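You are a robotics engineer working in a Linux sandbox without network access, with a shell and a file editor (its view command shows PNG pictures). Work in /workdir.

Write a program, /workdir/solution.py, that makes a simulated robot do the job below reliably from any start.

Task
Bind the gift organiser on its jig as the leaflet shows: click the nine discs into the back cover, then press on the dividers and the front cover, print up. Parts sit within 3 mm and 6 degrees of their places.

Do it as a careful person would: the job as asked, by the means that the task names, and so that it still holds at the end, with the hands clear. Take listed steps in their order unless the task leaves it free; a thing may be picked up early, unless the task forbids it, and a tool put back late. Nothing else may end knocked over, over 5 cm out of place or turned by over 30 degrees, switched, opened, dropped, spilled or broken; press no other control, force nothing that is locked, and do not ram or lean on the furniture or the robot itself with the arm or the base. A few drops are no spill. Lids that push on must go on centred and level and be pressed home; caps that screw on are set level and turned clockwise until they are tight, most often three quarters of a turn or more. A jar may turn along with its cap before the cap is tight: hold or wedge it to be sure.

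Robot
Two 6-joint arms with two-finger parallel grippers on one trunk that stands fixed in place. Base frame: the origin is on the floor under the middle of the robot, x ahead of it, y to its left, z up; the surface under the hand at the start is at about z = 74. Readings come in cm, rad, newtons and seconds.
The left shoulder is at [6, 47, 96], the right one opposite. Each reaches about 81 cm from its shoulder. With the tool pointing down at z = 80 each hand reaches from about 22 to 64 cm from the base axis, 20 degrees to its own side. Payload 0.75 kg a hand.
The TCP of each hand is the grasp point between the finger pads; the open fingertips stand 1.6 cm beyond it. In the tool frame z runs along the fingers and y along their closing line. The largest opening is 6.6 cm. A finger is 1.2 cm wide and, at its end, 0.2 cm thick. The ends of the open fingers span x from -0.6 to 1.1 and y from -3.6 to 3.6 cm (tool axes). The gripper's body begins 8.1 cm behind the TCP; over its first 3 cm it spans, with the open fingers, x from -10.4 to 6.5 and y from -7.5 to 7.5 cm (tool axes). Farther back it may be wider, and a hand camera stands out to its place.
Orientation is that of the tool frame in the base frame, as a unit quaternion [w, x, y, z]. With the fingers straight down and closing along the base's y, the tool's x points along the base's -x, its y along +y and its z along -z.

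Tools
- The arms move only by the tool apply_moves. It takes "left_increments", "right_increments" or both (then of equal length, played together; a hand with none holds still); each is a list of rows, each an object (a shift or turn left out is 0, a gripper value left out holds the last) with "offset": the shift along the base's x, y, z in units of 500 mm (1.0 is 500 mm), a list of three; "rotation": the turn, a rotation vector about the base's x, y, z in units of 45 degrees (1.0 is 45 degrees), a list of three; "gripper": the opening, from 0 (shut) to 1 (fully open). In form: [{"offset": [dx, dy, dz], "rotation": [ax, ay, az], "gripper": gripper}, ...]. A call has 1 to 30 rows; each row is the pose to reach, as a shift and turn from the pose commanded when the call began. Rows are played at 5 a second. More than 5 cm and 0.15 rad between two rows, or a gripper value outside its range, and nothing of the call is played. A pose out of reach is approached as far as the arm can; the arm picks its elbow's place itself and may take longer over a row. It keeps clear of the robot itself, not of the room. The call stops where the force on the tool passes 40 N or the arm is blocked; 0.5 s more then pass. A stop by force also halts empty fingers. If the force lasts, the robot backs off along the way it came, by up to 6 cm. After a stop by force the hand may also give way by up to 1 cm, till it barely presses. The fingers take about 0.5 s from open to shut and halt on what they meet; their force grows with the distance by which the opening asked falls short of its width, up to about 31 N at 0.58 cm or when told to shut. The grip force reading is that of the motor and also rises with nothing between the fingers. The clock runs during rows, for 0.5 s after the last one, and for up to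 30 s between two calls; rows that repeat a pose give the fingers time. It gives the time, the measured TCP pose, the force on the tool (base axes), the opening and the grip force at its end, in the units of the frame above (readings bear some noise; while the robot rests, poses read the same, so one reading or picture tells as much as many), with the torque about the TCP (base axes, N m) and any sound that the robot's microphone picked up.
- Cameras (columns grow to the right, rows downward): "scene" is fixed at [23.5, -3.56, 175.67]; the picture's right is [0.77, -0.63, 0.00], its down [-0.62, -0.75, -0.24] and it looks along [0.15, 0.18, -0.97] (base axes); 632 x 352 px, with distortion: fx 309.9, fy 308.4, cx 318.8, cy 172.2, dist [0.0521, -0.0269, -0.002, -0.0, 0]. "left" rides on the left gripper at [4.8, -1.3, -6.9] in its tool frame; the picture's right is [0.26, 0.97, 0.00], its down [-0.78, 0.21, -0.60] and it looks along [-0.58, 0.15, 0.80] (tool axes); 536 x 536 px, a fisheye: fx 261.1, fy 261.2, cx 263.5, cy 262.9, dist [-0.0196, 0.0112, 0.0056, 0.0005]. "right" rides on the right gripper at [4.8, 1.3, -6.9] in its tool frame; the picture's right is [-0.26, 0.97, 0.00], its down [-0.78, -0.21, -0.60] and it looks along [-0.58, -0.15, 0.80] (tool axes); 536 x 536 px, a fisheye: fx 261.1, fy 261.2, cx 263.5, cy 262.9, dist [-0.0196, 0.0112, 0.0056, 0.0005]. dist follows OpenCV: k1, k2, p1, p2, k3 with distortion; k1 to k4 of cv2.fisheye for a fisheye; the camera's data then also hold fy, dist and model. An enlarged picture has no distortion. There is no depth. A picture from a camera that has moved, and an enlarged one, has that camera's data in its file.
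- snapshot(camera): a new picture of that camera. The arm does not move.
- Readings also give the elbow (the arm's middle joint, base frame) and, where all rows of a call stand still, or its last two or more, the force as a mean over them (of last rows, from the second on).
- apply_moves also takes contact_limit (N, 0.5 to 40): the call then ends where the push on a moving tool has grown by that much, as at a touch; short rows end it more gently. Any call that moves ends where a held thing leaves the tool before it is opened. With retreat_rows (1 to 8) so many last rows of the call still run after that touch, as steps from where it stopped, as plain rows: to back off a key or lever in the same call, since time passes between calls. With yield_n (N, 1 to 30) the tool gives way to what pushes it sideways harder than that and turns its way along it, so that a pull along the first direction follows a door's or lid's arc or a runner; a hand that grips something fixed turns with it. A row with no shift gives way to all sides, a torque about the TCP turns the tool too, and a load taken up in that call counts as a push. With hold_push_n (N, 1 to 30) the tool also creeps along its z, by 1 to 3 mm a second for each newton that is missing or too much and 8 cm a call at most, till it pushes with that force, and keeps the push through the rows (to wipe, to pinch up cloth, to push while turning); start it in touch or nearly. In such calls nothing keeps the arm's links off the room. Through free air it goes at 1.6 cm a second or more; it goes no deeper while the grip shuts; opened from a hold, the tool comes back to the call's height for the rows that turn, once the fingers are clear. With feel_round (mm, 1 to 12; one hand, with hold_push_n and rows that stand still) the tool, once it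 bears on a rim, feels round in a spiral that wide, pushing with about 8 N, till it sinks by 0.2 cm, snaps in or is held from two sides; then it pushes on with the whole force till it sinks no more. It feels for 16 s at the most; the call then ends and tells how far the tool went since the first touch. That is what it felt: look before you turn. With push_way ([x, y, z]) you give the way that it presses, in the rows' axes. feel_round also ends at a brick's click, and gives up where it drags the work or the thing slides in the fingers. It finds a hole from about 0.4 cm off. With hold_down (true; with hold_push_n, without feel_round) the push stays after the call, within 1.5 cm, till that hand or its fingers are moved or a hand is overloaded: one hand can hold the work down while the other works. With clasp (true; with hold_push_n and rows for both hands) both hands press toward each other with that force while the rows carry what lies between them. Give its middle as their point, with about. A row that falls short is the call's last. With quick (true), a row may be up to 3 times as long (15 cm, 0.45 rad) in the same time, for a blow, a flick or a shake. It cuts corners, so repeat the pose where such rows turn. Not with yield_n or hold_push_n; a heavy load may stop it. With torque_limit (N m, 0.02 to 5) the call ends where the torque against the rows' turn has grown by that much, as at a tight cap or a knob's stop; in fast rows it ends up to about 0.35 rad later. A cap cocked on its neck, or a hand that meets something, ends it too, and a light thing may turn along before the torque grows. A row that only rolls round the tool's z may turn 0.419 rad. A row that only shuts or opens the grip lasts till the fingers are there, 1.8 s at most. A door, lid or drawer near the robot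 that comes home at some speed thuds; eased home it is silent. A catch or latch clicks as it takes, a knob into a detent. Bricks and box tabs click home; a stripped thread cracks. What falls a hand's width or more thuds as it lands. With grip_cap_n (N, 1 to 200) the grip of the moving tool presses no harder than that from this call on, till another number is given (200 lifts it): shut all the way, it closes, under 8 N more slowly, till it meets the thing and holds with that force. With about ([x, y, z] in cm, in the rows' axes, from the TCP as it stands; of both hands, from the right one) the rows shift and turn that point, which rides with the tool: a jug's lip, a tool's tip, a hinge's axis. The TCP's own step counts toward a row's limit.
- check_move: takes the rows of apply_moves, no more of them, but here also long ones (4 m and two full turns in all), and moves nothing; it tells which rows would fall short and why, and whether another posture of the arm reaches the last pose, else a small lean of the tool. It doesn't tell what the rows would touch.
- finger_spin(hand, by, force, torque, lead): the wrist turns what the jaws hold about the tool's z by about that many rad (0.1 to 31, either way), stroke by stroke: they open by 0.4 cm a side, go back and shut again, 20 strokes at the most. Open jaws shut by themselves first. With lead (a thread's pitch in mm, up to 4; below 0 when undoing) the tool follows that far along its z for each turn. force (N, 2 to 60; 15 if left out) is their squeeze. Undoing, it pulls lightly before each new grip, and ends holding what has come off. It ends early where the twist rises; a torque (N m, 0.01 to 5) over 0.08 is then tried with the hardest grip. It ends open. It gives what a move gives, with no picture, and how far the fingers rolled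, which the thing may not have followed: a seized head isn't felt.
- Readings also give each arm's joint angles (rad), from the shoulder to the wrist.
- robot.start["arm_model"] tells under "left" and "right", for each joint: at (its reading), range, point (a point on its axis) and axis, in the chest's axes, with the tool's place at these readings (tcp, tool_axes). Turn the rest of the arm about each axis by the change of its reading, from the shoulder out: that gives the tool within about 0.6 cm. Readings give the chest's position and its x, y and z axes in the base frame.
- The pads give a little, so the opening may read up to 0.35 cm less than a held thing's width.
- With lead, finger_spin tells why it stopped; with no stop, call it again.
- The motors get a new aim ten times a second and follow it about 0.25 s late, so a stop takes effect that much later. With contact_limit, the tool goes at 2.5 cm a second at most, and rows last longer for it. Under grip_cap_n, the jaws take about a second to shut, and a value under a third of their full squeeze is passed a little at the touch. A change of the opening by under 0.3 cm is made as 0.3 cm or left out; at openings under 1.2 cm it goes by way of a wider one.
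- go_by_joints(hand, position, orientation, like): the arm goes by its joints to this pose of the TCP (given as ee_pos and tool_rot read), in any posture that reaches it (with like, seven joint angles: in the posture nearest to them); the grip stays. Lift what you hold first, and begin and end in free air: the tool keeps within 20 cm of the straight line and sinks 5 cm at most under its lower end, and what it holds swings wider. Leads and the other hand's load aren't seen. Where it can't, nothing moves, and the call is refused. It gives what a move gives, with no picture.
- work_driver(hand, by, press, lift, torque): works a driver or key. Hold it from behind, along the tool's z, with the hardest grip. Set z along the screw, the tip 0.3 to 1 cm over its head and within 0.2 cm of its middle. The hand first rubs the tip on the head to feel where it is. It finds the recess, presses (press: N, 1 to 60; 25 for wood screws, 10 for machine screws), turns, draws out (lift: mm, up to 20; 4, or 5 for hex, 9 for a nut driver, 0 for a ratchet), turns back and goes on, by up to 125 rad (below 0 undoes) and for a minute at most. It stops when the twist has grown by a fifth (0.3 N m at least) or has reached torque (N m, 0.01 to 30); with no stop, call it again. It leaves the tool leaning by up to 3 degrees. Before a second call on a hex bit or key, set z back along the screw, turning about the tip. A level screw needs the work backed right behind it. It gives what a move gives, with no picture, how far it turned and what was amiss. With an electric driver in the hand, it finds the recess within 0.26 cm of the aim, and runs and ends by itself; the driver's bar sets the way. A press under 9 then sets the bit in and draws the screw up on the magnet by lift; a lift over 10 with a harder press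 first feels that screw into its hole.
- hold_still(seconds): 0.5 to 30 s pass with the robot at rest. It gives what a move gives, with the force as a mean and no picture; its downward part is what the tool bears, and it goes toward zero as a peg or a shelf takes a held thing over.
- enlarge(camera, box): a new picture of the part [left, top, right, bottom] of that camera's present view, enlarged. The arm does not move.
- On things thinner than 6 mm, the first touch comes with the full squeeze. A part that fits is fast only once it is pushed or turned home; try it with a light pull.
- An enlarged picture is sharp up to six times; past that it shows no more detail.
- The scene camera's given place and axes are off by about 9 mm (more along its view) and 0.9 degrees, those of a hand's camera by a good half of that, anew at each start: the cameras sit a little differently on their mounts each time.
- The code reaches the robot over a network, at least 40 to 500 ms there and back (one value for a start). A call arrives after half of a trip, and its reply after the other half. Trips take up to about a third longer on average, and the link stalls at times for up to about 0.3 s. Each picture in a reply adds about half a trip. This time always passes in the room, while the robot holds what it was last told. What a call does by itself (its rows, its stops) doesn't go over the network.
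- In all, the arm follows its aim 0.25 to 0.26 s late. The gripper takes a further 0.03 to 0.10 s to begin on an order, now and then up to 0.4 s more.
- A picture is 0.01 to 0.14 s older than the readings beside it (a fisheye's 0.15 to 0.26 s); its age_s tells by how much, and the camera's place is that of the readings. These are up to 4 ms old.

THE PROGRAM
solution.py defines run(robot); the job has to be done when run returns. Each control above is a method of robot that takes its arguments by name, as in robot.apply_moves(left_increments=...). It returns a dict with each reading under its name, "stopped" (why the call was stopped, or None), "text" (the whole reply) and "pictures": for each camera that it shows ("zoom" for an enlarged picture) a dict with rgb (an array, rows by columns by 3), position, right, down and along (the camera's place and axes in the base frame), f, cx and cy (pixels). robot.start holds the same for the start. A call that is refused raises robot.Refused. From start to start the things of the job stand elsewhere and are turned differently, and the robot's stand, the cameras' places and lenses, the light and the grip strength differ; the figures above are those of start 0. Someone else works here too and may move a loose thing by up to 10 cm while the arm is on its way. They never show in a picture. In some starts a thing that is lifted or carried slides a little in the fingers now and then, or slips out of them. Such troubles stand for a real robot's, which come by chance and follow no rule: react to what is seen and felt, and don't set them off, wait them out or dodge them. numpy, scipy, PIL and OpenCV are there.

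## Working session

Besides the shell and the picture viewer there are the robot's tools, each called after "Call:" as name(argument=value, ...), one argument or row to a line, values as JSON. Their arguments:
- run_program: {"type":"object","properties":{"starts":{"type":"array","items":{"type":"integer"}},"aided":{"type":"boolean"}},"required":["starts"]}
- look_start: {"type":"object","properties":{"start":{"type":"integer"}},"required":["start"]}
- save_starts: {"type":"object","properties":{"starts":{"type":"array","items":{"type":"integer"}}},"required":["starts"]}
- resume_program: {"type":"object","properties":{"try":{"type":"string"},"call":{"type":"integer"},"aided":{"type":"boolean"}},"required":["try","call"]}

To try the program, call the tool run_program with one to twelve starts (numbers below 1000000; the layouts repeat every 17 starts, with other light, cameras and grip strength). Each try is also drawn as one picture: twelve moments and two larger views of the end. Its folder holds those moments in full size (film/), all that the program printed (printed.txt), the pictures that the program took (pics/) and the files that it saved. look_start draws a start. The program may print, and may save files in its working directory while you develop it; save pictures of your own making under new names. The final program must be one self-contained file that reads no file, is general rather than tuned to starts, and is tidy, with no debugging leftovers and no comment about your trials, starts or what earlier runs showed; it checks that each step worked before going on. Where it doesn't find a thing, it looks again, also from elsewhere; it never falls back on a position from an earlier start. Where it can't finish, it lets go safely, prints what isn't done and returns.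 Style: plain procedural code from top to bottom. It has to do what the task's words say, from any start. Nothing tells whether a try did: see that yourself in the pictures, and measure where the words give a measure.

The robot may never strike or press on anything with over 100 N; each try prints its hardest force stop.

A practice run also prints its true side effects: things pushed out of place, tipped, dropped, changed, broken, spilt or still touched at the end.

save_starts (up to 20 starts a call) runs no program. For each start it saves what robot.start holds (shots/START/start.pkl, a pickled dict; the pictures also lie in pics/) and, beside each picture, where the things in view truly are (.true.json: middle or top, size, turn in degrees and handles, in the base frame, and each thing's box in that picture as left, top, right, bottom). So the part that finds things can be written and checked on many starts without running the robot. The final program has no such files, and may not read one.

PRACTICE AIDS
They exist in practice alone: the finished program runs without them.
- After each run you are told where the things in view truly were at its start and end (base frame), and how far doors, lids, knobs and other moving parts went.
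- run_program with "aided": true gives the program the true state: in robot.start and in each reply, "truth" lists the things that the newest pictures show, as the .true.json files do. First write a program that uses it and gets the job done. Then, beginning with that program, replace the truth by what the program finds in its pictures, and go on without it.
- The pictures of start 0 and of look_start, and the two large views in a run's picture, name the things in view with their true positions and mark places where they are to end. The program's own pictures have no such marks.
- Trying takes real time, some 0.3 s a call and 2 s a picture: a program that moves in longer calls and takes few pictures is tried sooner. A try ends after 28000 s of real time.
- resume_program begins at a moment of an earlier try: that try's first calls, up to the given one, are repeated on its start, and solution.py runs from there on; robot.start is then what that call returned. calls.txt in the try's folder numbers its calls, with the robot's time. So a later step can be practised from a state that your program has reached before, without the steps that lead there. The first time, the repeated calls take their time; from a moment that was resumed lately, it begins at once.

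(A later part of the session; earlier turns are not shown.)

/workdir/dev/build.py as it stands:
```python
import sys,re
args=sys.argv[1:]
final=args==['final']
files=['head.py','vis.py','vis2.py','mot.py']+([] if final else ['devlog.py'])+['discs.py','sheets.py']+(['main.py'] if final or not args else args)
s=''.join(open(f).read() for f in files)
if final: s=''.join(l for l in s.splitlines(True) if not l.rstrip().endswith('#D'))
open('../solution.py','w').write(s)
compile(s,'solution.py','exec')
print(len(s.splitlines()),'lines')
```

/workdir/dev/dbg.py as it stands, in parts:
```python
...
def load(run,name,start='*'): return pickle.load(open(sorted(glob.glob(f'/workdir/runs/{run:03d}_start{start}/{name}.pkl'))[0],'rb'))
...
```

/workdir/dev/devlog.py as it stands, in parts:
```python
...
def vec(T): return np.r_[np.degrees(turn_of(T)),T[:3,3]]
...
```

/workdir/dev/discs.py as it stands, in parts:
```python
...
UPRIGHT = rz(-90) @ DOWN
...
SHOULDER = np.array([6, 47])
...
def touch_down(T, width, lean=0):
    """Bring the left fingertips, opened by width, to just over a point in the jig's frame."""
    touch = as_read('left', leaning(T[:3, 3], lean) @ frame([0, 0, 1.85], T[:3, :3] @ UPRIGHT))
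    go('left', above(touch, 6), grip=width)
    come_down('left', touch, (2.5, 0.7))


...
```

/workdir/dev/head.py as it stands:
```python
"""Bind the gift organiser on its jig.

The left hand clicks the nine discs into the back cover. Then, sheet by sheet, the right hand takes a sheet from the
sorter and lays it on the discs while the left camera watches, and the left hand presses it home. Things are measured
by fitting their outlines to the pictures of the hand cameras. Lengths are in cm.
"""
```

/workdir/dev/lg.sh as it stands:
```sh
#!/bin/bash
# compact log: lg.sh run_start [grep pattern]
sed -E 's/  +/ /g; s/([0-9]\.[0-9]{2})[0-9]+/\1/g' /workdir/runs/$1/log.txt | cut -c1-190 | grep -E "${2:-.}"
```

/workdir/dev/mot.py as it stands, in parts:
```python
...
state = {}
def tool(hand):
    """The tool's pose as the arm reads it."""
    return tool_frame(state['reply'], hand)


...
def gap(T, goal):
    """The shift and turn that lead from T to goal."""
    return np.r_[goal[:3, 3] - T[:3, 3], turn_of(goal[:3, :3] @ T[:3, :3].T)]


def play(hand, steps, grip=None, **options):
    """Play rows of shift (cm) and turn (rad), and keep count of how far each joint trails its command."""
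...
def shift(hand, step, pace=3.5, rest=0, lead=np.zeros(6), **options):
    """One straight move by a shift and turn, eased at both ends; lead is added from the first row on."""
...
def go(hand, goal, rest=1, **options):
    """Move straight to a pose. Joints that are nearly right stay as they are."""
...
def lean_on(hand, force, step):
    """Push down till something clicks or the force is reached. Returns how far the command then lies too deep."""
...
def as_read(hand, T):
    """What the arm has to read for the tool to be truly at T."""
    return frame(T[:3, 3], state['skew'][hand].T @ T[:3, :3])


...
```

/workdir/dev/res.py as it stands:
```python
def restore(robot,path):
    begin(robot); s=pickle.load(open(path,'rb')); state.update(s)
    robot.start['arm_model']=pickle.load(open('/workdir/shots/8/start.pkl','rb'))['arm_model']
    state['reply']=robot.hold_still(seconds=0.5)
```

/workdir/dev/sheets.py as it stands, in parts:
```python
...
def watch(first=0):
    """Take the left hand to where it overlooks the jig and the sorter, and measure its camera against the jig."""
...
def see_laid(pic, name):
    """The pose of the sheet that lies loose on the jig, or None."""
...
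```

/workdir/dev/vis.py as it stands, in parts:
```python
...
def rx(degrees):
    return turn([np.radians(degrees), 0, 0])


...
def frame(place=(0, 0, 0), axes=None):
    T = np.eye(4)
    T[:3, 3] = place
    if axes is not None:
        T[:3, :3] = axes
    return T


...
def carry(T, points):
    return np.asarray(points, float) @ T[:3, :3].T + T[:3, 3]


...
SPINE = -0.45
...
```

View /tmp/a.png

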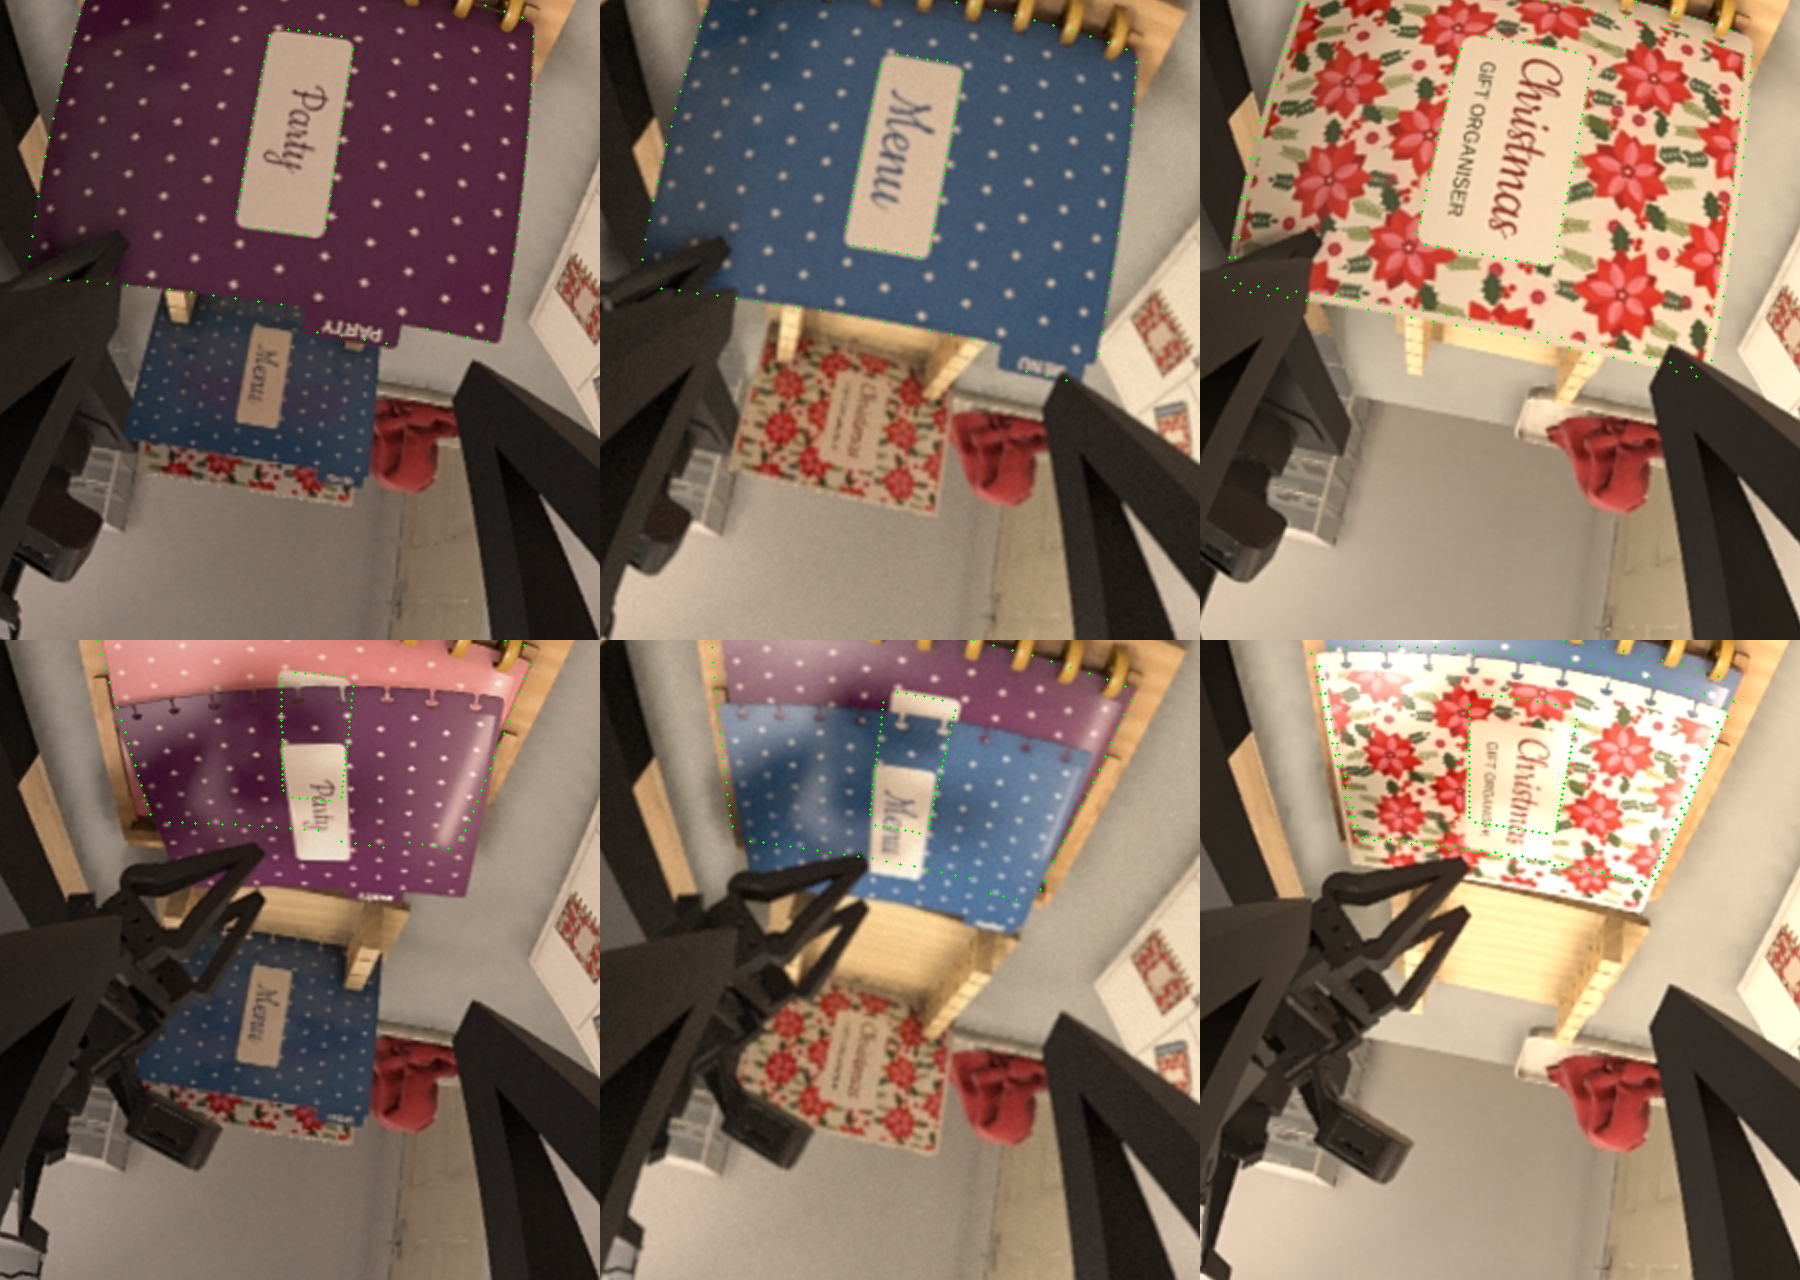

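```bash
cd /workdir/dev; for s in 172 183 185 186; do ./lg.sh 032_start$s '^sheet floral' | tail -2 | cut -c1-75; done; ./lg.sh 032_start178 | awk '/^laid/{n++} n==6' | grep -E ' l \[|watch' | sed -n '14,30p' | cut -c1-130; grep -nE ' 7(4[0-9])\.' ../runs/032_start178/calls.txt | cut -c1-60
```

```text
sheet floral [-2.54 -0.21 0.47 -0.27 -1.6 1.13] 0.69 [-2.54 -0.21 0.47 -0.2
sheet floral [-2.45 -0.06 0.38 -0.25 -1.59 1.15] 0.67 [-2.45 -0.06 0.38 -0.
sheet floral [-2.67 -0.31 0.2 -0.16 -1.6 1.08] 0.77 [-2.67 -0.31 0.2 -0.16 
sheet floral [-2.63 -0.29 0.22 -0.13 -1.6 1.1 ] 0.75 [-2.63 -0.29 0.22 -0.1
sheet floral [-2.55 -0.08 0.13 -0.06 -1.58 1.13] 0.73 [-2.55 -0.08 0.13 -0.
sheet floral [-2.58 -0.15 0.14 -0.07 -1.57 1.12] 0.72 [-2.58 -0.15 0.14 -0.
sheet floral [-2.72 0.01 0.29 -0.15 -1.59 1.06] 0.83 [-2.72 0.01 0.29 -0.15
sheet floral [-2.68 0.07 0.28 -0.14 -1.58 1.06] 0.83 [-2.68 0.07 0.28 -0.14
watch [-1. -2.34 0.18 0.11 -0.07 -0.19] 0.88
 771.1 l [ -2.07 -20.22 -17.71] 10 g0.0 p [39.29 0.64 85.85] F [-11.0, 14.0, 0.3] w 0.0 25.0 
 772.9 l [ 0.1 -0.17 -3.23] 6 p [39.47 0.4 83.07] F [4.2, -3.0, 4.7] w 0.0 24.5 
 774.3 l [ 0.01 -0.12 -1.93] 4 p [39.33 0.21 81.2 ] F [2.9, -3.3, 4.3] w 0.0 24.8 
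 775.4 l [ 0. 0. -0.25] 3 p [39.31 0.24 81.02] F [1.2, -1.8, 4.3] w 0.0 24.3 
 776.6 l [ 0. 0. -0.25] 3 p [39.32 0.22 80.72] F [1.5, -0.5, 3.9] w 0.0 24.2 
 777.7 l [ 0. 0. -0.25] 3 p [39.34 0.2 80.47] F [3.4, -4.3, 4.6] w 0.0 24.7 
 778.9 l [ 0. 0. -0.25] 3 p [39.31 0.22 80.32] F [-3.4, 4.9, 5.7] w 0.0 24.6 
 780.0 l [ 0. 0. -0.25] 3 p [39.39 0.12 80.3 ] F [-0.4, 0.2, 8.7] w 0.0 24.9 
 783.0 l [0.09 1.41 0. ] 12 {'hold_push_n': 3} p [39.19 0.56 80.27] F [10.6, -17.8, 8.9] w 0.0 24.7 
 785.4 l [0.29 0.97 0. ] 9 {'hold_push_n': 3} p [39.17 1.24 80.24] F [7.3, -17.1, 9.1] w 0.0 24.3 
 787.0 l [0.31 0.29 0. ] 5 {'hold_push_n': 3} p [39.24 1.39 80.23] F [8.3, -18.5, 9.1] w 0.0 24.6 
 788.9 l [0. 0. 7.] 7 p [39.59 3.13 83.95] F [-1.1, 1.4, -7.4] w 0.0 24.3 
 791.7 l [ 1.31 17.92 17.55] 11 g6.6 p [ 41.57 20.36 102.37] F [0.6, -2.2, -5.6] w 6.54 0.1 
watch [-0.96 -2.35 0.22 0.03 -0.05 -0.2 ] 0.88
 795.5 l [ -1.92 -20.21 -17.53] 10 g0.0 p [39.34 0.78 86.47] F [-12.3, 15.0, -2.1] w 0.0 23.8 
 797.3 l [-0. -0.38 -3.84] 6 p [39.49 0.27 82.81] F [-0.1, -0.3, 4.8] w 0.0 23.8 
553:553 740.7 s apply_moves
554:554 742.7 s apply_moves
555:555 745.3 s apply_moves
556:556 747.0 s apply_moves
557:557 748.4 s apply_moves
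558:558 749.6 s apply_moves
```

```bash
cd /workdir/dev && ls ../runs/032_start178/state*.pkl | sort -V | tail -1; cat > e19.py <<'EOF'

def stroke(S, spot, force, to=SPINE+0.3, pace=0.15, zig=0):
    spot = frame([0, spot, 0])
    way = (frame([0, to, 0]) @ spot - S @ spot)[:3, 3] * [1, 1, 0]
    touch_down(S @ spot, 0, 30)
    lean_on('left', 6, 0.25)
    goal = frame(tool('left')[:3, 3] + way, tool('left')[:3, :3])
    if zig:
        t=np.arange(1,25)/24
        play('left',np.c_[zig*np.sin(t*4*np.pi),t*2.6,np.zeros((24,4))],hold_push_n=force)
    elif pace>1:
        play('left',[np.r_[way*1.7,0,0,0]]*3)
    else:
      for _ in range(4):
        step = gap(tool('left'), goal) * [1, 1, 0, 0, 0, 1]
        if step[:3] @ way < 0.15 * np.linalg.norm(way):
            break
        shift('left', step, pace=pace, rest=2, hold_push_n=force)
    shift('left', [0, 0, 7], pace=1.0)
    S=see_laid(watch(),'floral'); print(spot[1,3],force,to,pace,zig,vec(S),state['snaps'])
    return S

def leaning(place, least=0):
    place = carry(state['jig'], place)
    return frame(place, rx(-np.clip(3.5 * (np.linalg.norm(place[:2] - SHOULDER) - 54), least, 30)))

def run(robot):
    restore(robot,'/workdir/runs/032_start178/state14.pkl')
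    state['slots']={}
    S=see_laid(watch(),'floral'); print(vec(S))
    S=stroke(S,-16.5,3)
    go('left', as_read('left', state['jig'] @ frame([0,-3,6],rx(-10)@UPRIGHT)), grip=6.6, rest=2)
    robot.enlarge(camera='left',box=[150,40,400,290])
    for a in (dict(spot=-18.2,force=3),dict(spot=-16.5,force=3,zig=1.0),dict(spot=-16.5,force=12),dict(spot=-16.5,force=3,to=-2.6),dict(spot=-16.5,force=3,pace=3)):
        if S[1,3]>-1.3: break
        S=stroke(S,**a)
EOF
python3 build.py res.py e19.py
```

```text
../runs/032_start178/state14.pkl
1339 lines
```

Call:
resume_program(
  try="032_start178",
  call=554,
)

```text
start 178: the program ran to its end; ended at 876 s after 70 calls; force stops 0; side effects: none; picture: runs/033_start178/film.png
truly, at the start (base frame, cm): gold binding disc middle [31.9, 38.4, 76.3], turned -85.0 degrees; gold binding disc middle [32.3, 33.2, 76.3], turned -85.0 degrees; gold binding disc middle [32.7, 28.0, 76.3], turned -85.0 degrees; gold binding disc middle [38.8, 39.0, 76.3], turned -85.0 degrees; gold binding disc middle [39.3, 33.8, 76.3], turned -85.0 degrees; gold binding disc middle [39.7, 28.6, 76.3], turned -85.0 degrees; gold binding disc middle [45.8, 39.5, 76.3], turned -85.0 degrees; gold binding disc middle [46.2, 34.4, 76.3], turned -85.0 degrees; gold binding disc middle [46.7, 29.2, 76.3], turned -85.0 degrees; green budget divider middle [39.4, -19.9, 84.7], turned 90.0 degrees; yellow gifts divider middle [39.4, -10.9, 84.7], turned 90.0 degrees; pink cards divider middle [39.4, -22.9, 84.7], turned 90.0 degrees; purple party divider middle [39.4, -13.9, 84.7], turned 90.0 degrees; blue menu divider middle [39.4, -16.9, 84.7], turned 90.0 degrees; floral front cover middle [39.4, -26.0, 84.7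], turned -90.0 degrees; red check back cover middle [39.4, 7.8, 76.7], turned -90.0 degrees
truly, at the end (base frame, cm): gold binding disc middle [44.5, 17.8, 77.2], turned -90.0 degrees; gold binding disc middle [36.9, 17.8, 77.2], turned -90.0 degrees; gold binding disc middle [29.3, 17.8, 77.2], turned -90.0 degrees; gold binding disc middle [47.0, 17.8, 77.2], turned -90.0 degrees; gold binding disc middle [39.4, 17.8, 77.2], turned -90.0 degrees; gold binding disc middle [31.8, 17.8, 77.2], turned -90.0 degrees; gold binding disc middle [49.6, 17.8, 77.2], turned -91.0 degrees; gold binding disc middle [42.0, 17.8, 77.2], turned -89.0 degrees; gold binding disc middle [34.3, 17.8, 77.2], turned -90.0 degrees; green budget divider middle [39.4, 7.8, 76.8], turned -90.0 degrees; yellow gifts divider middle [39.4, 7.8, 77.0], turned -90.0 degrees; pink cards divider middle [39.4, 7.8, 77.2], turned -90.0 degrees; purple party divider middle [39.5, 7.8, 77.4], turned -90.0 degrees; blue menu divider middle [39.5, 7.8, 77.5], turned -90.0 degrees; floral front cover middle [39.4, 7.9, 77.8], turned -90.0 degrees; red check back cover middle [39.4, 7.8, 76.7], turned -90.0 degrees
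[-0.94 -0.82  1.15 -0.12 -2.27  1.05]
-16.5 3 -0.15000000000000002 0.15 0 [-2.52 -0.21  0.39 -0.05 -1.57  1.13] 14
-18.2 3 -0.15000000000000002 0.15 0 [-2.63 -0.12  0.35 -0.04 -1.59  1.09] 14
-16.5 3 -0.15000000000000002 0.15 1.0 [-2.59 -0.18  0.33  0.37 -1.57  1.11] 14
-16.5 12 -0.15000000000000002 0.15 0 [-2.7  -0.06  0.28  0.28 -1.59  1.06] 14
-16.5 3 -2.6 0.15 0 [-0.57  0.24 -0.16 -0.4  -2.49  0.94] 14
-16.5 3 -0.15000000000000002 3 0 [ 0.21 -0.    0.66 -0.03  0.11  1.21] 14
```

```bash
cd /workdir/dev; for s in 173 184; do ./lg.sh 032_start$s | grep -B5 -A3 stopped | cut -c1-175; echo; done; for s in 180 183; do ./lg.sh 032_start$s '^watch|^====' | cut -c1-60 | tr '\n' ';' ; echo; done;  ./lg.sh 033_start178 | tail -9 | cut -c1-130
```

```text
 257.5 l [ 0. 0. -0.35] 4 p [54.63 17.54 79.89] F [-2.6, 1.5, 22.5] w 0.55 33.5 
 258.9 l [ 0. 0. -0.35] 4 p [54.6 17.47 79.87] F [-9.5, 5.3, 25.7] w 0.55 33.2 
 260.3 l [ 0. 0. -0.35] 4 p [54.63 17.4 79.86] F [-10.3, 6.0, 29.3] w 0.55 32.9 
 261.7 l [ 0. 0. -0.35] 4 p [54.65 17.32 79.86] F [-18.0, 10.2, 30.8] w 0.56 32.8 
 263.0 l [ 0. 0. -0.35] 4 p [54.66 17.2 79.85] F [-15.5, 8.8, 32.9] w 0.57 33.0 
 264.2 l [ 0. 0. -0.35] 4 p [54.57 17.15 79.9 ] F [-0.2, 0.0, 3.4] w 0.55 32.7 stops so far: 1, the hardest at 40 N | stopped in row 3 (left hand): the force on the tool passe
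 265.1 l [0. 0. 0.3] 2 p [54.55 17.15 79.91] F [0.8, -0.1, 0.6] w 0.55 32.3 stops so far: 1, the hardest at 40 N
end [ 0.07 -0.69 0.79]
 266.7 l [0. 0. 4.] 5 p [54.2 17.44 82.13] F [0.2, 0.2, -7.3] w 0.55 33.3 stops so far: 1, the hardest at 40 N

 397.0 l [ 0. 0. -0.35] 4 p [54.68 22.59 79.85] F [2.4, -2.0, 17.5] w 0.54 29.8 
 398.7 l [ 0. 0. -0.35] 4 p [54.69 22.57 79.84] F [0.4, -0.6, 20.3] w 0.54 29.9 
 400.3 l [ 0. 0. -0.35] 4 p [54.69 22.56 79.81] F [-3.5, 1.7, 23.4] w 0.54 30.7 
 402.0 l [ 0. 0. -0.35] 4 p [54.72 22.52 79.79] F [-4.1, 1.8, 27.5] w 0.56 30.1 
 403.7 l [ 0. 0. -0.35] 4 p [54.7 22.5 79.77] F [-8.9, 4.4, 29.3] w 0.58 30.2 
 405.6 l [ 0. 0. -0.35] 4 p [54.65 22.45 79.81] F [-0.3, 0.1, 2.5] w 0.56 30.0 stops so far: 1, the hardest at 40 N | stopped in row 4 (left hand): the force on the tool passe
 406.9 l [0. 0. 0.3] 2 p [54.62 22.45 79.82] F [-2.7, 0.9, -1.2] w 0.54 29.4 stops so far: 1, the hardest at 40 N
end [ 0.13 -0.26 0.84]
 408.8 l [0. 0. 4.] 5 p [54.31 22.63 82.24] F [-2.3, 1.8, -7.6] w 0.54 29.7 stops so far: 1, the hardest at 40 N
--
stage [-0.34 -0.35 -0.13 -0.3 -0.02 -0.34]
glance [-0.01 0.01 0.04 0. -0.01 0.01]
sheet yellow [-91.05 3.49 -3.7 0.19 -29.44 -1.37] 0.86 [-1.09 0.04 -0.18 0.01 -0. 0.02]
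 463.1 r [0. 0. 0.] 2 g0.0 p [ 35.78 -14.81 91.49] F [-3.8, 0.1, 7.0] w 0.03 28.6 stops so far: 1, the hardest at 40 N
 464.7 r [0.13 0.3 4.18] 4 p [ 35.69 -14.96 93.47] F [0.8, -0.3, -8.8] w 0.03 28.7 stops so far: 1, the hardest at 40 N
 467.0 r [ 0.05 0.15 23.75] 7 p [ 36.04 -14.43 106.45] F [-2.2, -1.6, -1.1] w 0.0 21.6 stops so far: 1, the hardest at 40 N | stopped in row 4 (right hand): the held thing lef
lifted [ 0.6 0.5 -0.03 7.25 0.42 7.97]
 469.0 r [-0.39 -0.46 11.65] 6 g1.5 p [ 35.92 -14.63 117.59] F [-1.4, -5.3, -8.0] w 1.5 0.1 stops so far: 1, the hardest at 40 N
 470.7 l [-0.88 0.45 -0.84] 4 g6.6 p [ 46. 25.71 101.66] F [12.9, -3.8, 2.1] w 6.56 0.0 stops so far: 1, the hardest at 40 N

===== green 405.4;watch [ 2.41 0.65 0.74 0.05 -0.04 0.14] 0.86;watch [ 2.54 0.61 0.77 0.08 -0.1 0.16] 0.79;===== yellow 499.2;watch [ 2.5 0.65 0.73 0.07 -0.08 0.16] 0.96;===== pink 565.5;watch [ 2.53 0.59 0.74 0.06 -0.09 0.17] 0.96;===== purple 630.5;watch [ 2.53 0.58 0.75 0.09 -0.11 0.15] 0.95;watch [ 2.57 0.45 0.83 -0.01 -0.1 0.15] 0.79;watch [ 2.47 0.71 0.7 0.13 -0.05 0.14] 0.81;watch [ 2.51 0.69 0.69 0.11 -0.06 0.15] 0.76;watch [ 2.55 0.66 0.75 0.1 -0.09 0.15] 0.78;watch [ 2.48 0.61 0.76 0.04 -0.07 0.19] 0.91;watch [ 2.55 0.61 0.74 0.09 -0.08 0.17] 0.95;===== blue 832.5;watch [ 2.55 0.56 0.78 0.03 -0.1 0.19] 0.96;===== floral 899.2;watch [ 2.54 0.55 0.74 0.05 -0.09 0.17] 0.94;watch [ 2.55 0.66 0.76 0.08 -0.08 0.18] 0.81;
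===== green 336.1;watch [ 1.45 -0.89 0.6 0.1 -0.19 -0.03] 0.90;watch [ 1.41 -1.11 0.6 -0.05 -0.2 -0.02] 0.89;watch [ 1.45 -0.99 0.65 0.04 -0.19 0.03] 0.82;===== yellow 436.9;watch [ 1.45 -1.09 0.6 -0.02 -0.23 0.02] 0.99;===== pink 496.6;watch [ 1.31 -1. 0.49 0.04 -0.23 0.04] 0.98;===== purple 552.6;watch [ 1.48 -1.07 0.63 0.03 -0.24 0.01] 0.97;===== blue 614.1;watch [ 1.4 -1. 0.59 0.03 -0.2 0.03] 0.97;watch [ 1.38 -0.99 0.59 0.06 -0.19 -0.02] 0.83;watch [ 1.39 -1.13 0.58 0.04 -0.17 0.06] 0.97;===== floral 722.0;watch [ 1.43 -1.19 0.64 -0.05 -0.21 0.01] 0.97;watch [ 1.16 -0.98 0.61 0.07 -0.08 -0.02] 0.89;watch [ 1.13 -0.95 0.61 0.12 -0.09 -0.03] 0.90;watch [ 1.15 -1.04 0.58 0.06 -0.07 -0.02] 0.90;watch [ 1.14 -0.88 0.57 0.11 -0.09 -0.03] 0.91;watch [ 1.14 -0.97 0.6 0.09 -0.07 -0.01] 0.89;watch [ 1.15 -0.92 0.59 0.13 -0.08 -0.01] 0.91;watch [ 1.14 -1.03 0.63 0.04 -0.07 -0.01] 0.89;watch [ 1.14 -0.94 0.6 0.09 -0.07 -0. ] 0.89;watch [ 1.17 -0.95 0.6 0.1 -0.05 -0.03] 0.90;
 867.3 l [ -2.24 -20.61 -18.81] 10 g0.0 p [39.1 0.28 85.01] F [-9.8, 11.3, 1.2] w 0.0 25.6 
 869.0 l [-0.21 -0.24 -3.34] 6 p [38.99 -0.1 82.15] F [1.4, 1.1, 4.6] w 0.0 25.4 
 870.6 l [ 0.22 0.01 -1.96] 5 p [39.04 -0.24 80.38] F [-4.7, 6.0, 7.7] w 0.0 25.4 
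 871.8 l [ 0.76 3.98 -0. ] 3 p [39.44 3.17 79.69] F [9.4, -12.8, 3.3] w 0.0 25.8 
 873.7 l [0. 0. 7.] 7 p [39.2 4.23 84.56] F [-0.9, 1.0, -6.8] w 0.0 25.9 
 876.3 l [ 1.62 16.88 16.93] 10 g6.6 p [ 41.5 20.36 102.49] F [5.0, -2.3, -2.7] w 6.57 0.0 
watch [-3.88 -2.78 0.2 -0.12 1.13 -0.3 ] 0.57
sheet floral [ 2.62 0.23 0.09 0.03 -0.4 1.13] 0.82 [ 2.62 0.23 0.09 0.03 0.05 -0.29]
flat [ 0.21 -0. 0.66 -0.03 0.11 1.21]
```

```bash
cd /workdir/dev && for s in 173 184; do ./lg.sh 032_start$s | grep -B24 -m1 stopped | head -17| cut -c1-120; echo; done; ./lg.sh 032_start180 '=>|DISC' | awk '/DISC/{print p; printf "%s ", $3} /=>/{p=$0}' | cut -c1-80; ./lg.sh 032_start180 '=>' | head -2; cat ../shots/10/pics/*left.true.json | python3 -c "
import json,sys
t=json.load(sys.stdin); t=t if isinstance(t,list) else t.get('things',t)
print([(x['name'],x.get('centre'),x.get('yaw')) for x in t if 'disc' not in x['name'] or 'holder' in x['name']])"
```

```text
held [ 0. -0.02 -0.02 0.02 -0.07 0.09] 0.82
hover [-0.03 -0.21 2.78]
 241.5 l [-0.02 0.1 -1.16] 3 p [54.41 17.75 80.68] F [2.7, -1.0, 5.2] w 0.55 32.6 
 242.7 l [-0.05 0.17 -0.04] 3 p [54.21 17.89 80.39] F [-0.6, 1.4, 2.6] w 0.55 33.0 
 243.8 l [ 0.25 -0.08 0.02] 3 p [54.37 17.91 80.35] F [2.0, -0.7, 3.5] w 0.55 32.9 
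 245.0 l [ 0.05 -0.07 0.02] 3 p [54.37 17.91 80.33] F [-8.6, 4.2, 2.4] w 0.55 33.4 
 246.2 l [ 0.05 -0.07 0.02] 3 p [54.36 17.88 80.33] F [-7.9, 3.6, 1.9] w 0.55 32.9 
 247.4 l [ 0.06 -0.05 0.01] 3 p [54.56 17.74 80.35] F [-9.7, 5.2, 1.7] w 0.55 33.8 
 248.6 l [-0.16 0.11 -0.03] 3 p [54.45 17.84 80.16] F [-3.0, 1.3, 1.1] w 0.55 33.0 
jig [ 0.82 0.47 -0.06 49.4 17.7 76.88] 0.52 130
 => [49.42 17.65 76.84] skew [2.55 1.22 0.89]
held [-0. -0.01 -0.03 0.03 -0.07 0.1 ] 0.78
hover [-0.03 -0. 1.04]
 250.1 l [ 0.02 -0.09 -0.21] 4 p [54.39 17.78 80.16] F [0.4, 0.9, 2.9] w 0.55 33.7 
 251.9 l [ 0.06 0.05 -0.67] 6 p [54.57 17.71 79.96] F [-1.4, 0.8, 8.7] w 0.55 33.5 
at [ 0.09 -0.13 0.84]
 253.3 l [ 0. 0. -0.35] 4 p [54.57 17.69 79.94] F [-1.2, 1.9, 10.9] w 0.55 33.4 

 378.1 l [ 0.11 -0.03 4.04] 2 p [53.57 41.41 84. ] F [-2.9, 0.1, -7.6] w 0.54 29.9 
 380.6 l [ 0.55 -18.72 -1.54] 8 p [54.8 22.99 84.41] F [-20.3, 10.0, -0.3] w 0.54 29.7 
 382.6 l [-0.42 -0.11 -2.01] 5 p [54.56 22.61 82.75] F [6.2, -3.3, 5.3] w 0.54 29.9 
 384.1 l [-0.07 0.04 -0.96] 3 p [54.44 22.68 81.84] F [3.0, -1.5, 5.7] w 0.54 30.1 
jig [ 0.06 0.03 -0.14 44.34 22.89 76.72] 0.47 110
 => [44.34 22.86 76.71] skew [ 0.95 -2.54 -0.09]
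held [-0. -0.01 -0.02 0.03 0.02 0.14] 0.75
hover [-0.03 -0.03 2.87]
 386.5 l [ 0.07 0.11 -1.27] 5 p [54.26 22.9 80.03] F [-7.0, 2.8, 1.8] w 0.54 29.7 
 388.0 l [ 0.15 -0.19 -0. ] 3 p [54.34 22.69 80.01] F [-4.9, 2.5, 3.7] w 0.54 30.4 
 389.4 l [ 0.12 0.05 -0.01] 3 p [54.51 22.69 80. ] F [-2.3, 2.0, 3.0] w 0.54 29.5 
jig [ 0.25 0.1 -0.08 44.34 22.88 76.73] 0.36 84
 => [44.35 22.85 76.71] skew [ 0.7 -2.64 0. ]
held [-0. -0.01 -0.02 0.02 0.01 0.13] 0.62
hover [ 0.02 -0.02 1.02]
 391.8 l [-0.03 0.06 -0.21] 4 p [54.62 22.63 79.95] F [5.3, -3.1, 3.3] w 0.54 29.9 
 393.7 l [-0.03 0.06 -0.59] 5 p [54.66 22.61 79.88] F [-8.6, 5.2, 7.0] w 0.54 29.9 

 => [39.23 22.52 76.58] skew [ 1.62 1.56 -0.59]
0  => [39.2 22.24 76.55] skew [ 1.23 1.41 -0.62]
1  => [39.22 22.27 76.56] skew [ 1.17 1.46 -0.61]
2  => [39.23 22.3 76.58] skew [ 0.89 1.5 -0.62]
3  => [39.26 22.33 76.59] skew [ 0.85 1.55 -0.62]
4  => [39.27 22.32 76.58] skew [ 0.69 1.58 -0.6 ]
5  => [39.31 22.37 76.58] skew [ 0.77 1.61 -0.62]
6  => [38.98 22.62 76.61] skew [ 1.42 1.21 -1.38]
7  => [39.01 22.63 76.61] skew [ 0.66 0.99 -1.33]
8 
 => [39.24 22.42 76.56] skew [ 1.22 1.52 -0.59]
 => [39.23 22.52 76.58] skew [ 1.62 1.56 -0.59]
[('green budget divider', [39.1, -15.6, 84.7], 89.0), ('yellow gifts divider', [39.2, -6.6, 84.7], 89.0), ('pink cards divider', [39.1, -18.6, 84.7], 89.0), ('purple party divider', [39.2, -9.6, 84.7], 89.0), ('blue menu divider', [39.2, -12.6, 84.7], 89.0), ('floral front cover', [39.0, -21.7, 84.7], -91.0), ('disc holder', [42.0, 39.6, 74.8], -95.0)]
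```

```bash
cd /workdir/dev && ./lg.sh 032_start180 | awk '/=== DISC 6/,/=== DISC 8/' | sed -n '18,75p' | cut -c1-125
```

```text
held [ 0. -0.02 -0.03 0.03 -0.06 -0.06] 0.94
hover [ 0.06 -0.07 2.7 ]
 289.4 l [-0.01 0.15 -1.1 ] 4 p [44.25 22.33 80.51] F [2.6, -2.2, 4.7] w 0.54 32.7 
 290.6 l [0.12 0.03 0. ] 3 p [44.36 22.31 80.38] F [4.3, -3.5, 3.7] w 0.54 33.6 
jig [ 0.03 -0.02 0.04 39.33 22.39 76.62] 0.52 134
 => [39.33 22.4 76.62] skew [ 1.09 1.12 -0.55]
held [ 0. -0.01 -0.04 0.04 -0.08 -0.07] 0.94
hover [-0.01 -0.01 1.29]
 292.5 l [ 0.06 0.09 -0.29] 4 p [44.4 22.33 80.3 ] F [2.3, -2.2, 4.0] w 0.54 33.0 
 294.3 l [-0.04 -0.03 -0.81] 6 p [44.42 22.32 79.76] F [1.6, -1.5, 11.2] w 0.54 33.6 
at [ 0.05 -0. 0.67]
 296.0 l [0. 0. 4.] 5 p [43.72 23. 81.31] F [-1.6, 2.3, -7.8] w 0.54 33.0 
 297.1 l [ 0.69 -0.75 2.71] 2 p [44.55 22.17 83.99] F [-2.1, 1.4, -8.2] w 0.54 33.4 
 298.8 l [-0.7 0.47 -3.19] 5 p [44.47 22.16 83.02] F [3.8, -1.7, 5.7] w 0.54 32.5 
 300.3 l [-0.08 0.05 -1.3 ] 4 p [44.37 22.2 81.67] F [2.2, -0.8, 4.4] w 0.54 32.9 
jig [-0.16 -0.02 0.83 39.01 22.53 76.59] 0.58 149
 => [39.02 22.62 76.6 ] skew [ 1.26 1.13 -1.37]
held [ 0. -0. -0.01 0.03 -0.05 -0.04] 0.86
hover [ 0.3 -0.32 2.63]
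 302.1 l [-0.26 0.38 -1.03] 4 p [44.04 22.49 80.69] F [4.1, -2.9, 4.8] w 0.54 32.6 
jig [-0.15 -0.08 0.01 38.98 22.6 76.6 ] 0.54 138
 => [38.98 22.62 76.61] skew [ 1.42 1.21 -1.38]
held [-0. -0.01 -0.03 0.04 -0.07 -0.08] 0.94
hover [ 0.02 -0.05 1.6 ]
 304.3 l [ 0. 0.06 -0.61] 6 p [44.07 22.5 80.04] F [3.3, -2.2, 4.0] w 0.54 32.8 
 306.0 l [-0.07 0.05 -0.58] 5 p [43.99 22.58 79.58] F [3.6, -1.4, 5.3] w 0.54 33.3 
at [-0.03 0.04 0.49]
 307.5 l [ 0. 0. -0.35] 4 p [43.97 22.63 79.13] F [1.9, -2.2, 5.0] w 0.54 32.8 
 309.0 l [ 0. 0. -0.35] 4 p [44.04 22.55 78.93] F [1.1, -1.9, 6.2] w 0.54 33.5 
 310.4 l [ 0. 0. -0.35] 4 p [44.01 22.52 78.83] F [-1.5, -0.1, 12.7] w 0.54 32.9 heard: snap
 311.5 l [0. 0. 0.6] 2 p [44. 22.52 78.84] F [2.5, -2.3, 5.3] w 0.54 32.4 
end [-0.02 -0.02 -0.25]
 313.2 l [0. 0. 0.] 2 g1.9 p [44. 22.51 78.86] F [-0.1, 0.8, -0.1] w 1.94 0.0 
 314.9 l [ 0.58 -0.37 3.89] 5 p [43.76 22.81 80.72] F [-1.9, 0.6, -7.9] w 1.94 0.0 
 315.8 l [ 0.31 -0.2 3.37] 1 p [44.17 22.51 84.11] F [-3.2, 1.9, -7.1] w 1.94 0.0 
=== DISC 7 315.8
 318.3 l [-1.99 22.3 -1.37] 9 g2.2 p [42.62 44.35 83.84] F [13.3, -1.2, -2.9] w 2.24 0.0 
holder [ 1.52 -0.7 -5.76 41.97 39.84 75.42] 0.62 0.65 1.0
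 320.5 l [-0.56 0.63 -3.97] 6 p [42.51 44.96 81.14] F [2.0, 0.1, 6.3] w 2.24 0.0 
 322.2 l [-0.04 -0.16 -1.32] 5 p [42.41 44.91 79.83] F [4.4, 0.9, 5.9] w 2.24 0.1 
holder [ 1.56 -0.71 -5.81 41.86 39.7 75.39] 0.53 0.59 1.0
 324.0 l [-0.04 -0.12 -1.24] 4 p [42.34 44.8 78.48] F [3.3, -0.6, 5.3] w 2.24 0.1 
 325.3 l [ 0.03 0.01 -0.59] 3 p [42.39 44.8 77.92] F [3.8, 0.4, 4.0] w 2.24 0.0 
grasp [-0.08 0.14 0.36 0.08 0.01 -0.03]
 326.6 l [0. 0. 0.] 2 g0.0 p [42.41 44.8 77.87] F [4.9, 1.6, 10.2] w 0.54 33.0 
 328.3 l [ 0.9 -0.08 3.91] 5 p [42.27 44.71 80.17] F [-2.3, 1.5, -9.2] w 0.54 33.1 
 329.4 l [ 0.1 -0.06 3.72] 2 p [42.48 44.68 83.86] F [-2.3, 0.6, -8.1] w 0.54 32.8 
 331.8 l [ 3.7 -22.26 -1.09] 9 p [46.61 22.69 83.87] F [-13.7, 8.5, 0.0] w 0.54 33.4 
 333.5 l [-0.26 -0.12 -1.52] 5 p [46.74 22.37 82.87] F [3.3, -1.5, 4.5] w 0.54 32.7 
 334.8 l [-0.14 0.09 -1.16] 3 p [46.64 22.45 81.64] F [4.3, -1.6, 4.6] w 0.54 33.3 
jig [ 0.8 0.26 -0.03 38.99 22.69 76.68] 0.50 123
 => [39.01 22.62 76.64] skew [ 0.62 0.94 -1.36]
held [ 0. -0. -0.01 0.03 -0.23 0.05] 0.89
hover [ 0.04 -0.25 2.65]
 336.6 l [-0.05 0.29 -1.07] 4 p [46.35 22.75 80.46] F [-3.1, 1.2, 4.0] w 0.54 32.4 
 337.9 l [ 0.2 -0.04 0. ] 3 p [46.39 22.74 80.32] F [-8.6, 4.5, 2.7] w 0.54 32.9 
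 339.2 l [ 0.17 -0.04 0. ] 3 p [46.64 22.65 80.32] F [-5.6, 3.3, 3.6] w 0.54 32.6 
jig [-0.09 -0.06 -0.03 39. 22.63 76.59] 0.43 106
```

```bash
cd /workdir/dev && cat > st4.py <<'EOF'
import sys,glob,re
import numpy as np
def nums(s): return [float(x) for x in re.findall(r'-?\d+\.?\d*(?:e-?\d+)?',s)]
ends=[];snapF=[]
for d in sorted(glob.glob('/workdir/runs/%s_start*'%sys.argv[1])):
    t=open(d+'/log.txt').read().split('===== ')[0]; out=[]
    for part in t.split('=== DISC ')[1:]:
        k=part.split()[0]; L=part.split('\n')
        ats=[i for i,l in enumerate(L) if l.startswith('at ')]
        for n,i in enumerate(ats):
            seg=L[i:(ats[n+1] if n+1<len(ats) else None)]
            hov=[l for l in L[:i] if l.startswith('hover')][-1]
            F=nums(L[i-1].split('F [')[1].split(']')[0])[2]
            e=[nums(l)[2] for l in seg if l.startswith('end')]
            sn=[nums(l.split('F [')[1].split(']')[0])[2] for l in L[i-2:i]+seg if 'snap' in l]
            if sn: ends+=e; snapF+=sn
            if not sn or n or (e and e[0]>.3): out.append('%s:hov%s at%s F%.0f end%s %s'%(k,nums(hov),nums(L[i]),F,e,'snap%.0f'%sn[0] if sn else 'MISS'))
    print(d.split('_')[-1][5:].rjust(3),*out,sep='\n    ')
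print(np.percentile(ends,[0,5,50,95,100]),np.percentile(snapF,[0,5,50,95,100]),len(ends))
EOF
python3 st4.py '0[23][82]'
```

```text
  8
  0
    4:hov[0.01, -0.07, 1.38] at[-0.1, 0.07, 0.75] F11 end[] MISS
    4:hov[0.01, 0.09, 1.57] at[0.02, 0.06, 0.42] F4 end[-0.32] snap10
  1
 10
 11
    2:hov[-0.02, 0.03, 1.32] at[0.03, 0.02, 0.72] F11 end[] MISS
    2:hov[0.03, 0.06, 1.57] at[0.0, -0.06, 0.76] F11 end[] MISS
    2:hov[0.0, -0.06, 1.41] at[0.04, -0.03, 0.72] F9 end[-0.21] snap22
    4:hov[-0.07, -0.0, 1.38] at[-0.11, 0.05, 0.82] F14 end[] MISS
    4:hov[-0.05, 0.05, 1.31] at[-0.15, 0.05, 0.82] F13 end[] MISS
    4:hov[0.01, 0.03, 1.56] at[0.04, 0.02, 0.43] F4 end[-0.15] snap16
 12
  2
 20
    5:hov[0.07, -0.09, 1.17] at[-0.03, 0.03, 0.78] F10 end[] MISS
    5:hov[-0.0, 0.02, 1.08] at[0.11, -0.08, 0.85] F12 end[] MISS
    5:hov[-0.03, -0.04, 1.76] at[0.02, -0.0, 0.42] F4 end[-0.06] snap15
    7:hov[-0.06, 0.1, 0.96] at[0.04, 0.03, 0.92] F12 end[] MISS
    7:hov[0.04, -0.16, 1.37] at[-0.14, -0.02, 0.86] F8 end[-0.15] snap8
  4
  5
    6:hov[0.02, -0.03, 1.23] at[0.1, 0.03, 0.81] F11 end[] MISS
    6:hov[-0.05, -0.07, 1.55] at[-0.03, 0.06, 0.33] F5 end[-0.09] snap10
  6
    4:hov[-0.01, 0.01, 1.51] at[0.09, -0.06, 0.82] F12 end[] MISS
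    4:hov[0.01, 0.06, 1.57] at[-0.04, -0.06, 0.77] F10 end[] MISS
    4:hov[-0.01, 0.14, 1.45] at[-0.02, -0.07, 0.4] F4 end[-0.14] snap11
    6:hov[-0.01, 0.01, 1.03] at[0.06, -0.09, 0.78] F12 end[] MISS
    6:hov[-0.0, 0.0, 1.29] at[0.03, 0.12, 0.38] F4 end[-0.17] snap12
    7:hov[0.0, -0.11, 1.37] at[-0.18, -0.08, 0.77] F11 end[] MISS
    7:hov[0.02, 0.12, 1.48] at[0.02, -0.14, 0.58] F4 end[-0.17] snap7
  7
  9
    7:hov[-0.03, 0.05, 1.37] at[0.13, -0.07, 0.7] F10 end[] MISS
    7:hov[-0.07, 0.08, 1.45] at[0.0, -0.04, 0.39] F5 end[-0.3] snap11
172
173
    6:hov[-0.03, -0.0, 1.04] at[0.09, -0.13, 0.84] F9 end[0.79] MISS
    6:hov[-0.02, -0.0, 1.73] at[0.03, -0.05, 0.55] F3 end[-0.17] snap11
174
178
    8:hov[-0.03, 0.06, 1.03] at[-0.12, 0.11, 0.68] F11 end[] MISS
    8:hov[0.05, -0.02, 1.12] at[-0.02, -0.1, 0.59] F6 end[-0.37] snap9
179
    3:hov[0.03, 0.02, 1.33] at[0.1, -0.02, 0.82] F18 end[] MISS
    3:hov[-0.01, 0.03, 1.67] at[0.0, 0.03, 0.39] F4 end[-0.11] snap17
180
    0:hov[-0.07, 0.01, 1.41] at[0.04, -0.16, 0.79] F14 end[] MISS
    0:hov[-0.01, 0.05, 1.43] at[0.05, 0.0, 0.35] F5 end[-0.1] snap17
    6:hov[-0.01, -0.01, 1.29] at[0.05, -0.0, 0.67] F11 end[] MISS
    6:hov[0.02, -0.05, 1.6] at[-0.03, 0.04, 0.49] F5 end[-0.25] snap13
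    7:hov[0.06, -0.07, 1.35] at[0.11, -0.04, 0.73] F13 end[] MISS
    7:hov[-0.02, 0.05, 1.32] at[-0.05, 0.05, 0.35] F4 end[-0.19] snap10
181
    3:hov[-0.05, 0.06, 1.43] at[-0.13, -0.02, 0.78] F17 end[] MISS
    3:hov[-0.04, -0.12, 1.59] at[0.05, -0.15, 0.68] F11 end[] MISS
    3:hov[0.04, 0.09, 1.51] at[0.02, 0.02, 0.53] F4 end[-0.23] snap13
182
    5:hov[-0.0, -0.01, 1.37] at[-0.11, 0.15, 0.75] F11 end[] MISS
    5:hov[0.05, -0.09, 1.09] at[0.02, -0.05, 0.52] F4 end[-0.27] snap13
183
    2:hov[-0.01, -0.02, 1.59] at[0.1, -0.02, 1.02] F23 end[] MISS
    2:hov[0.01, 0.01, 1.55] at[-0.01, -0.01, 0.42] F4 end[0.09] snap8
    7:hov[-0.03, -0.1, 1.51] at[-0.0, -0.04, 0.91] F15 end[] MISS
    7:hov[-0.05, 0.01, 1.61] at[-0.05, -0.0, 0.46] F4 end[-0.01] snap11
184
    8:hov[0.02, -0.02, 1.02] at[0.17, -0.1, 0.9] F7 end[0.84] MISS
    8:hov[-0.02, 0.09, 1.31] at[-0.01, 0.01, 0.35] F3 end[-0.02] snap10
185
186
    0:hov[-0.01, -0.04, 1.69] at[0.08, 0.04, 0.73] F18 end[] MISS
    0:hov[-0.01, 0.01, 1.35] at[0.04, 0.09, 0.47] F6 end[-0.15] snap10
    2:hov[-0.0, 0.06, 1.41] at[0.1, -0.08, 0.71] F10 end[] MISS
    2:hov[-0.03, 0.06, 1.6] at[0.05, 0.03, 0.43] F5 end[-0.2] snap14
    7:hov[-0.01, -0.11, 1.6] at[0.07, -0.01, 0.63] F11 end[] MISS
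    7:hov[0.07, 0.05, 1.57] at[-0.04, 0.17, 0.29] F4 end[-0.25] snap8
[-0.37   -0.29   -0.16    0.0625  0.28  ] [ 5.3  8.3 12.6 18.7 22.1] 206
```

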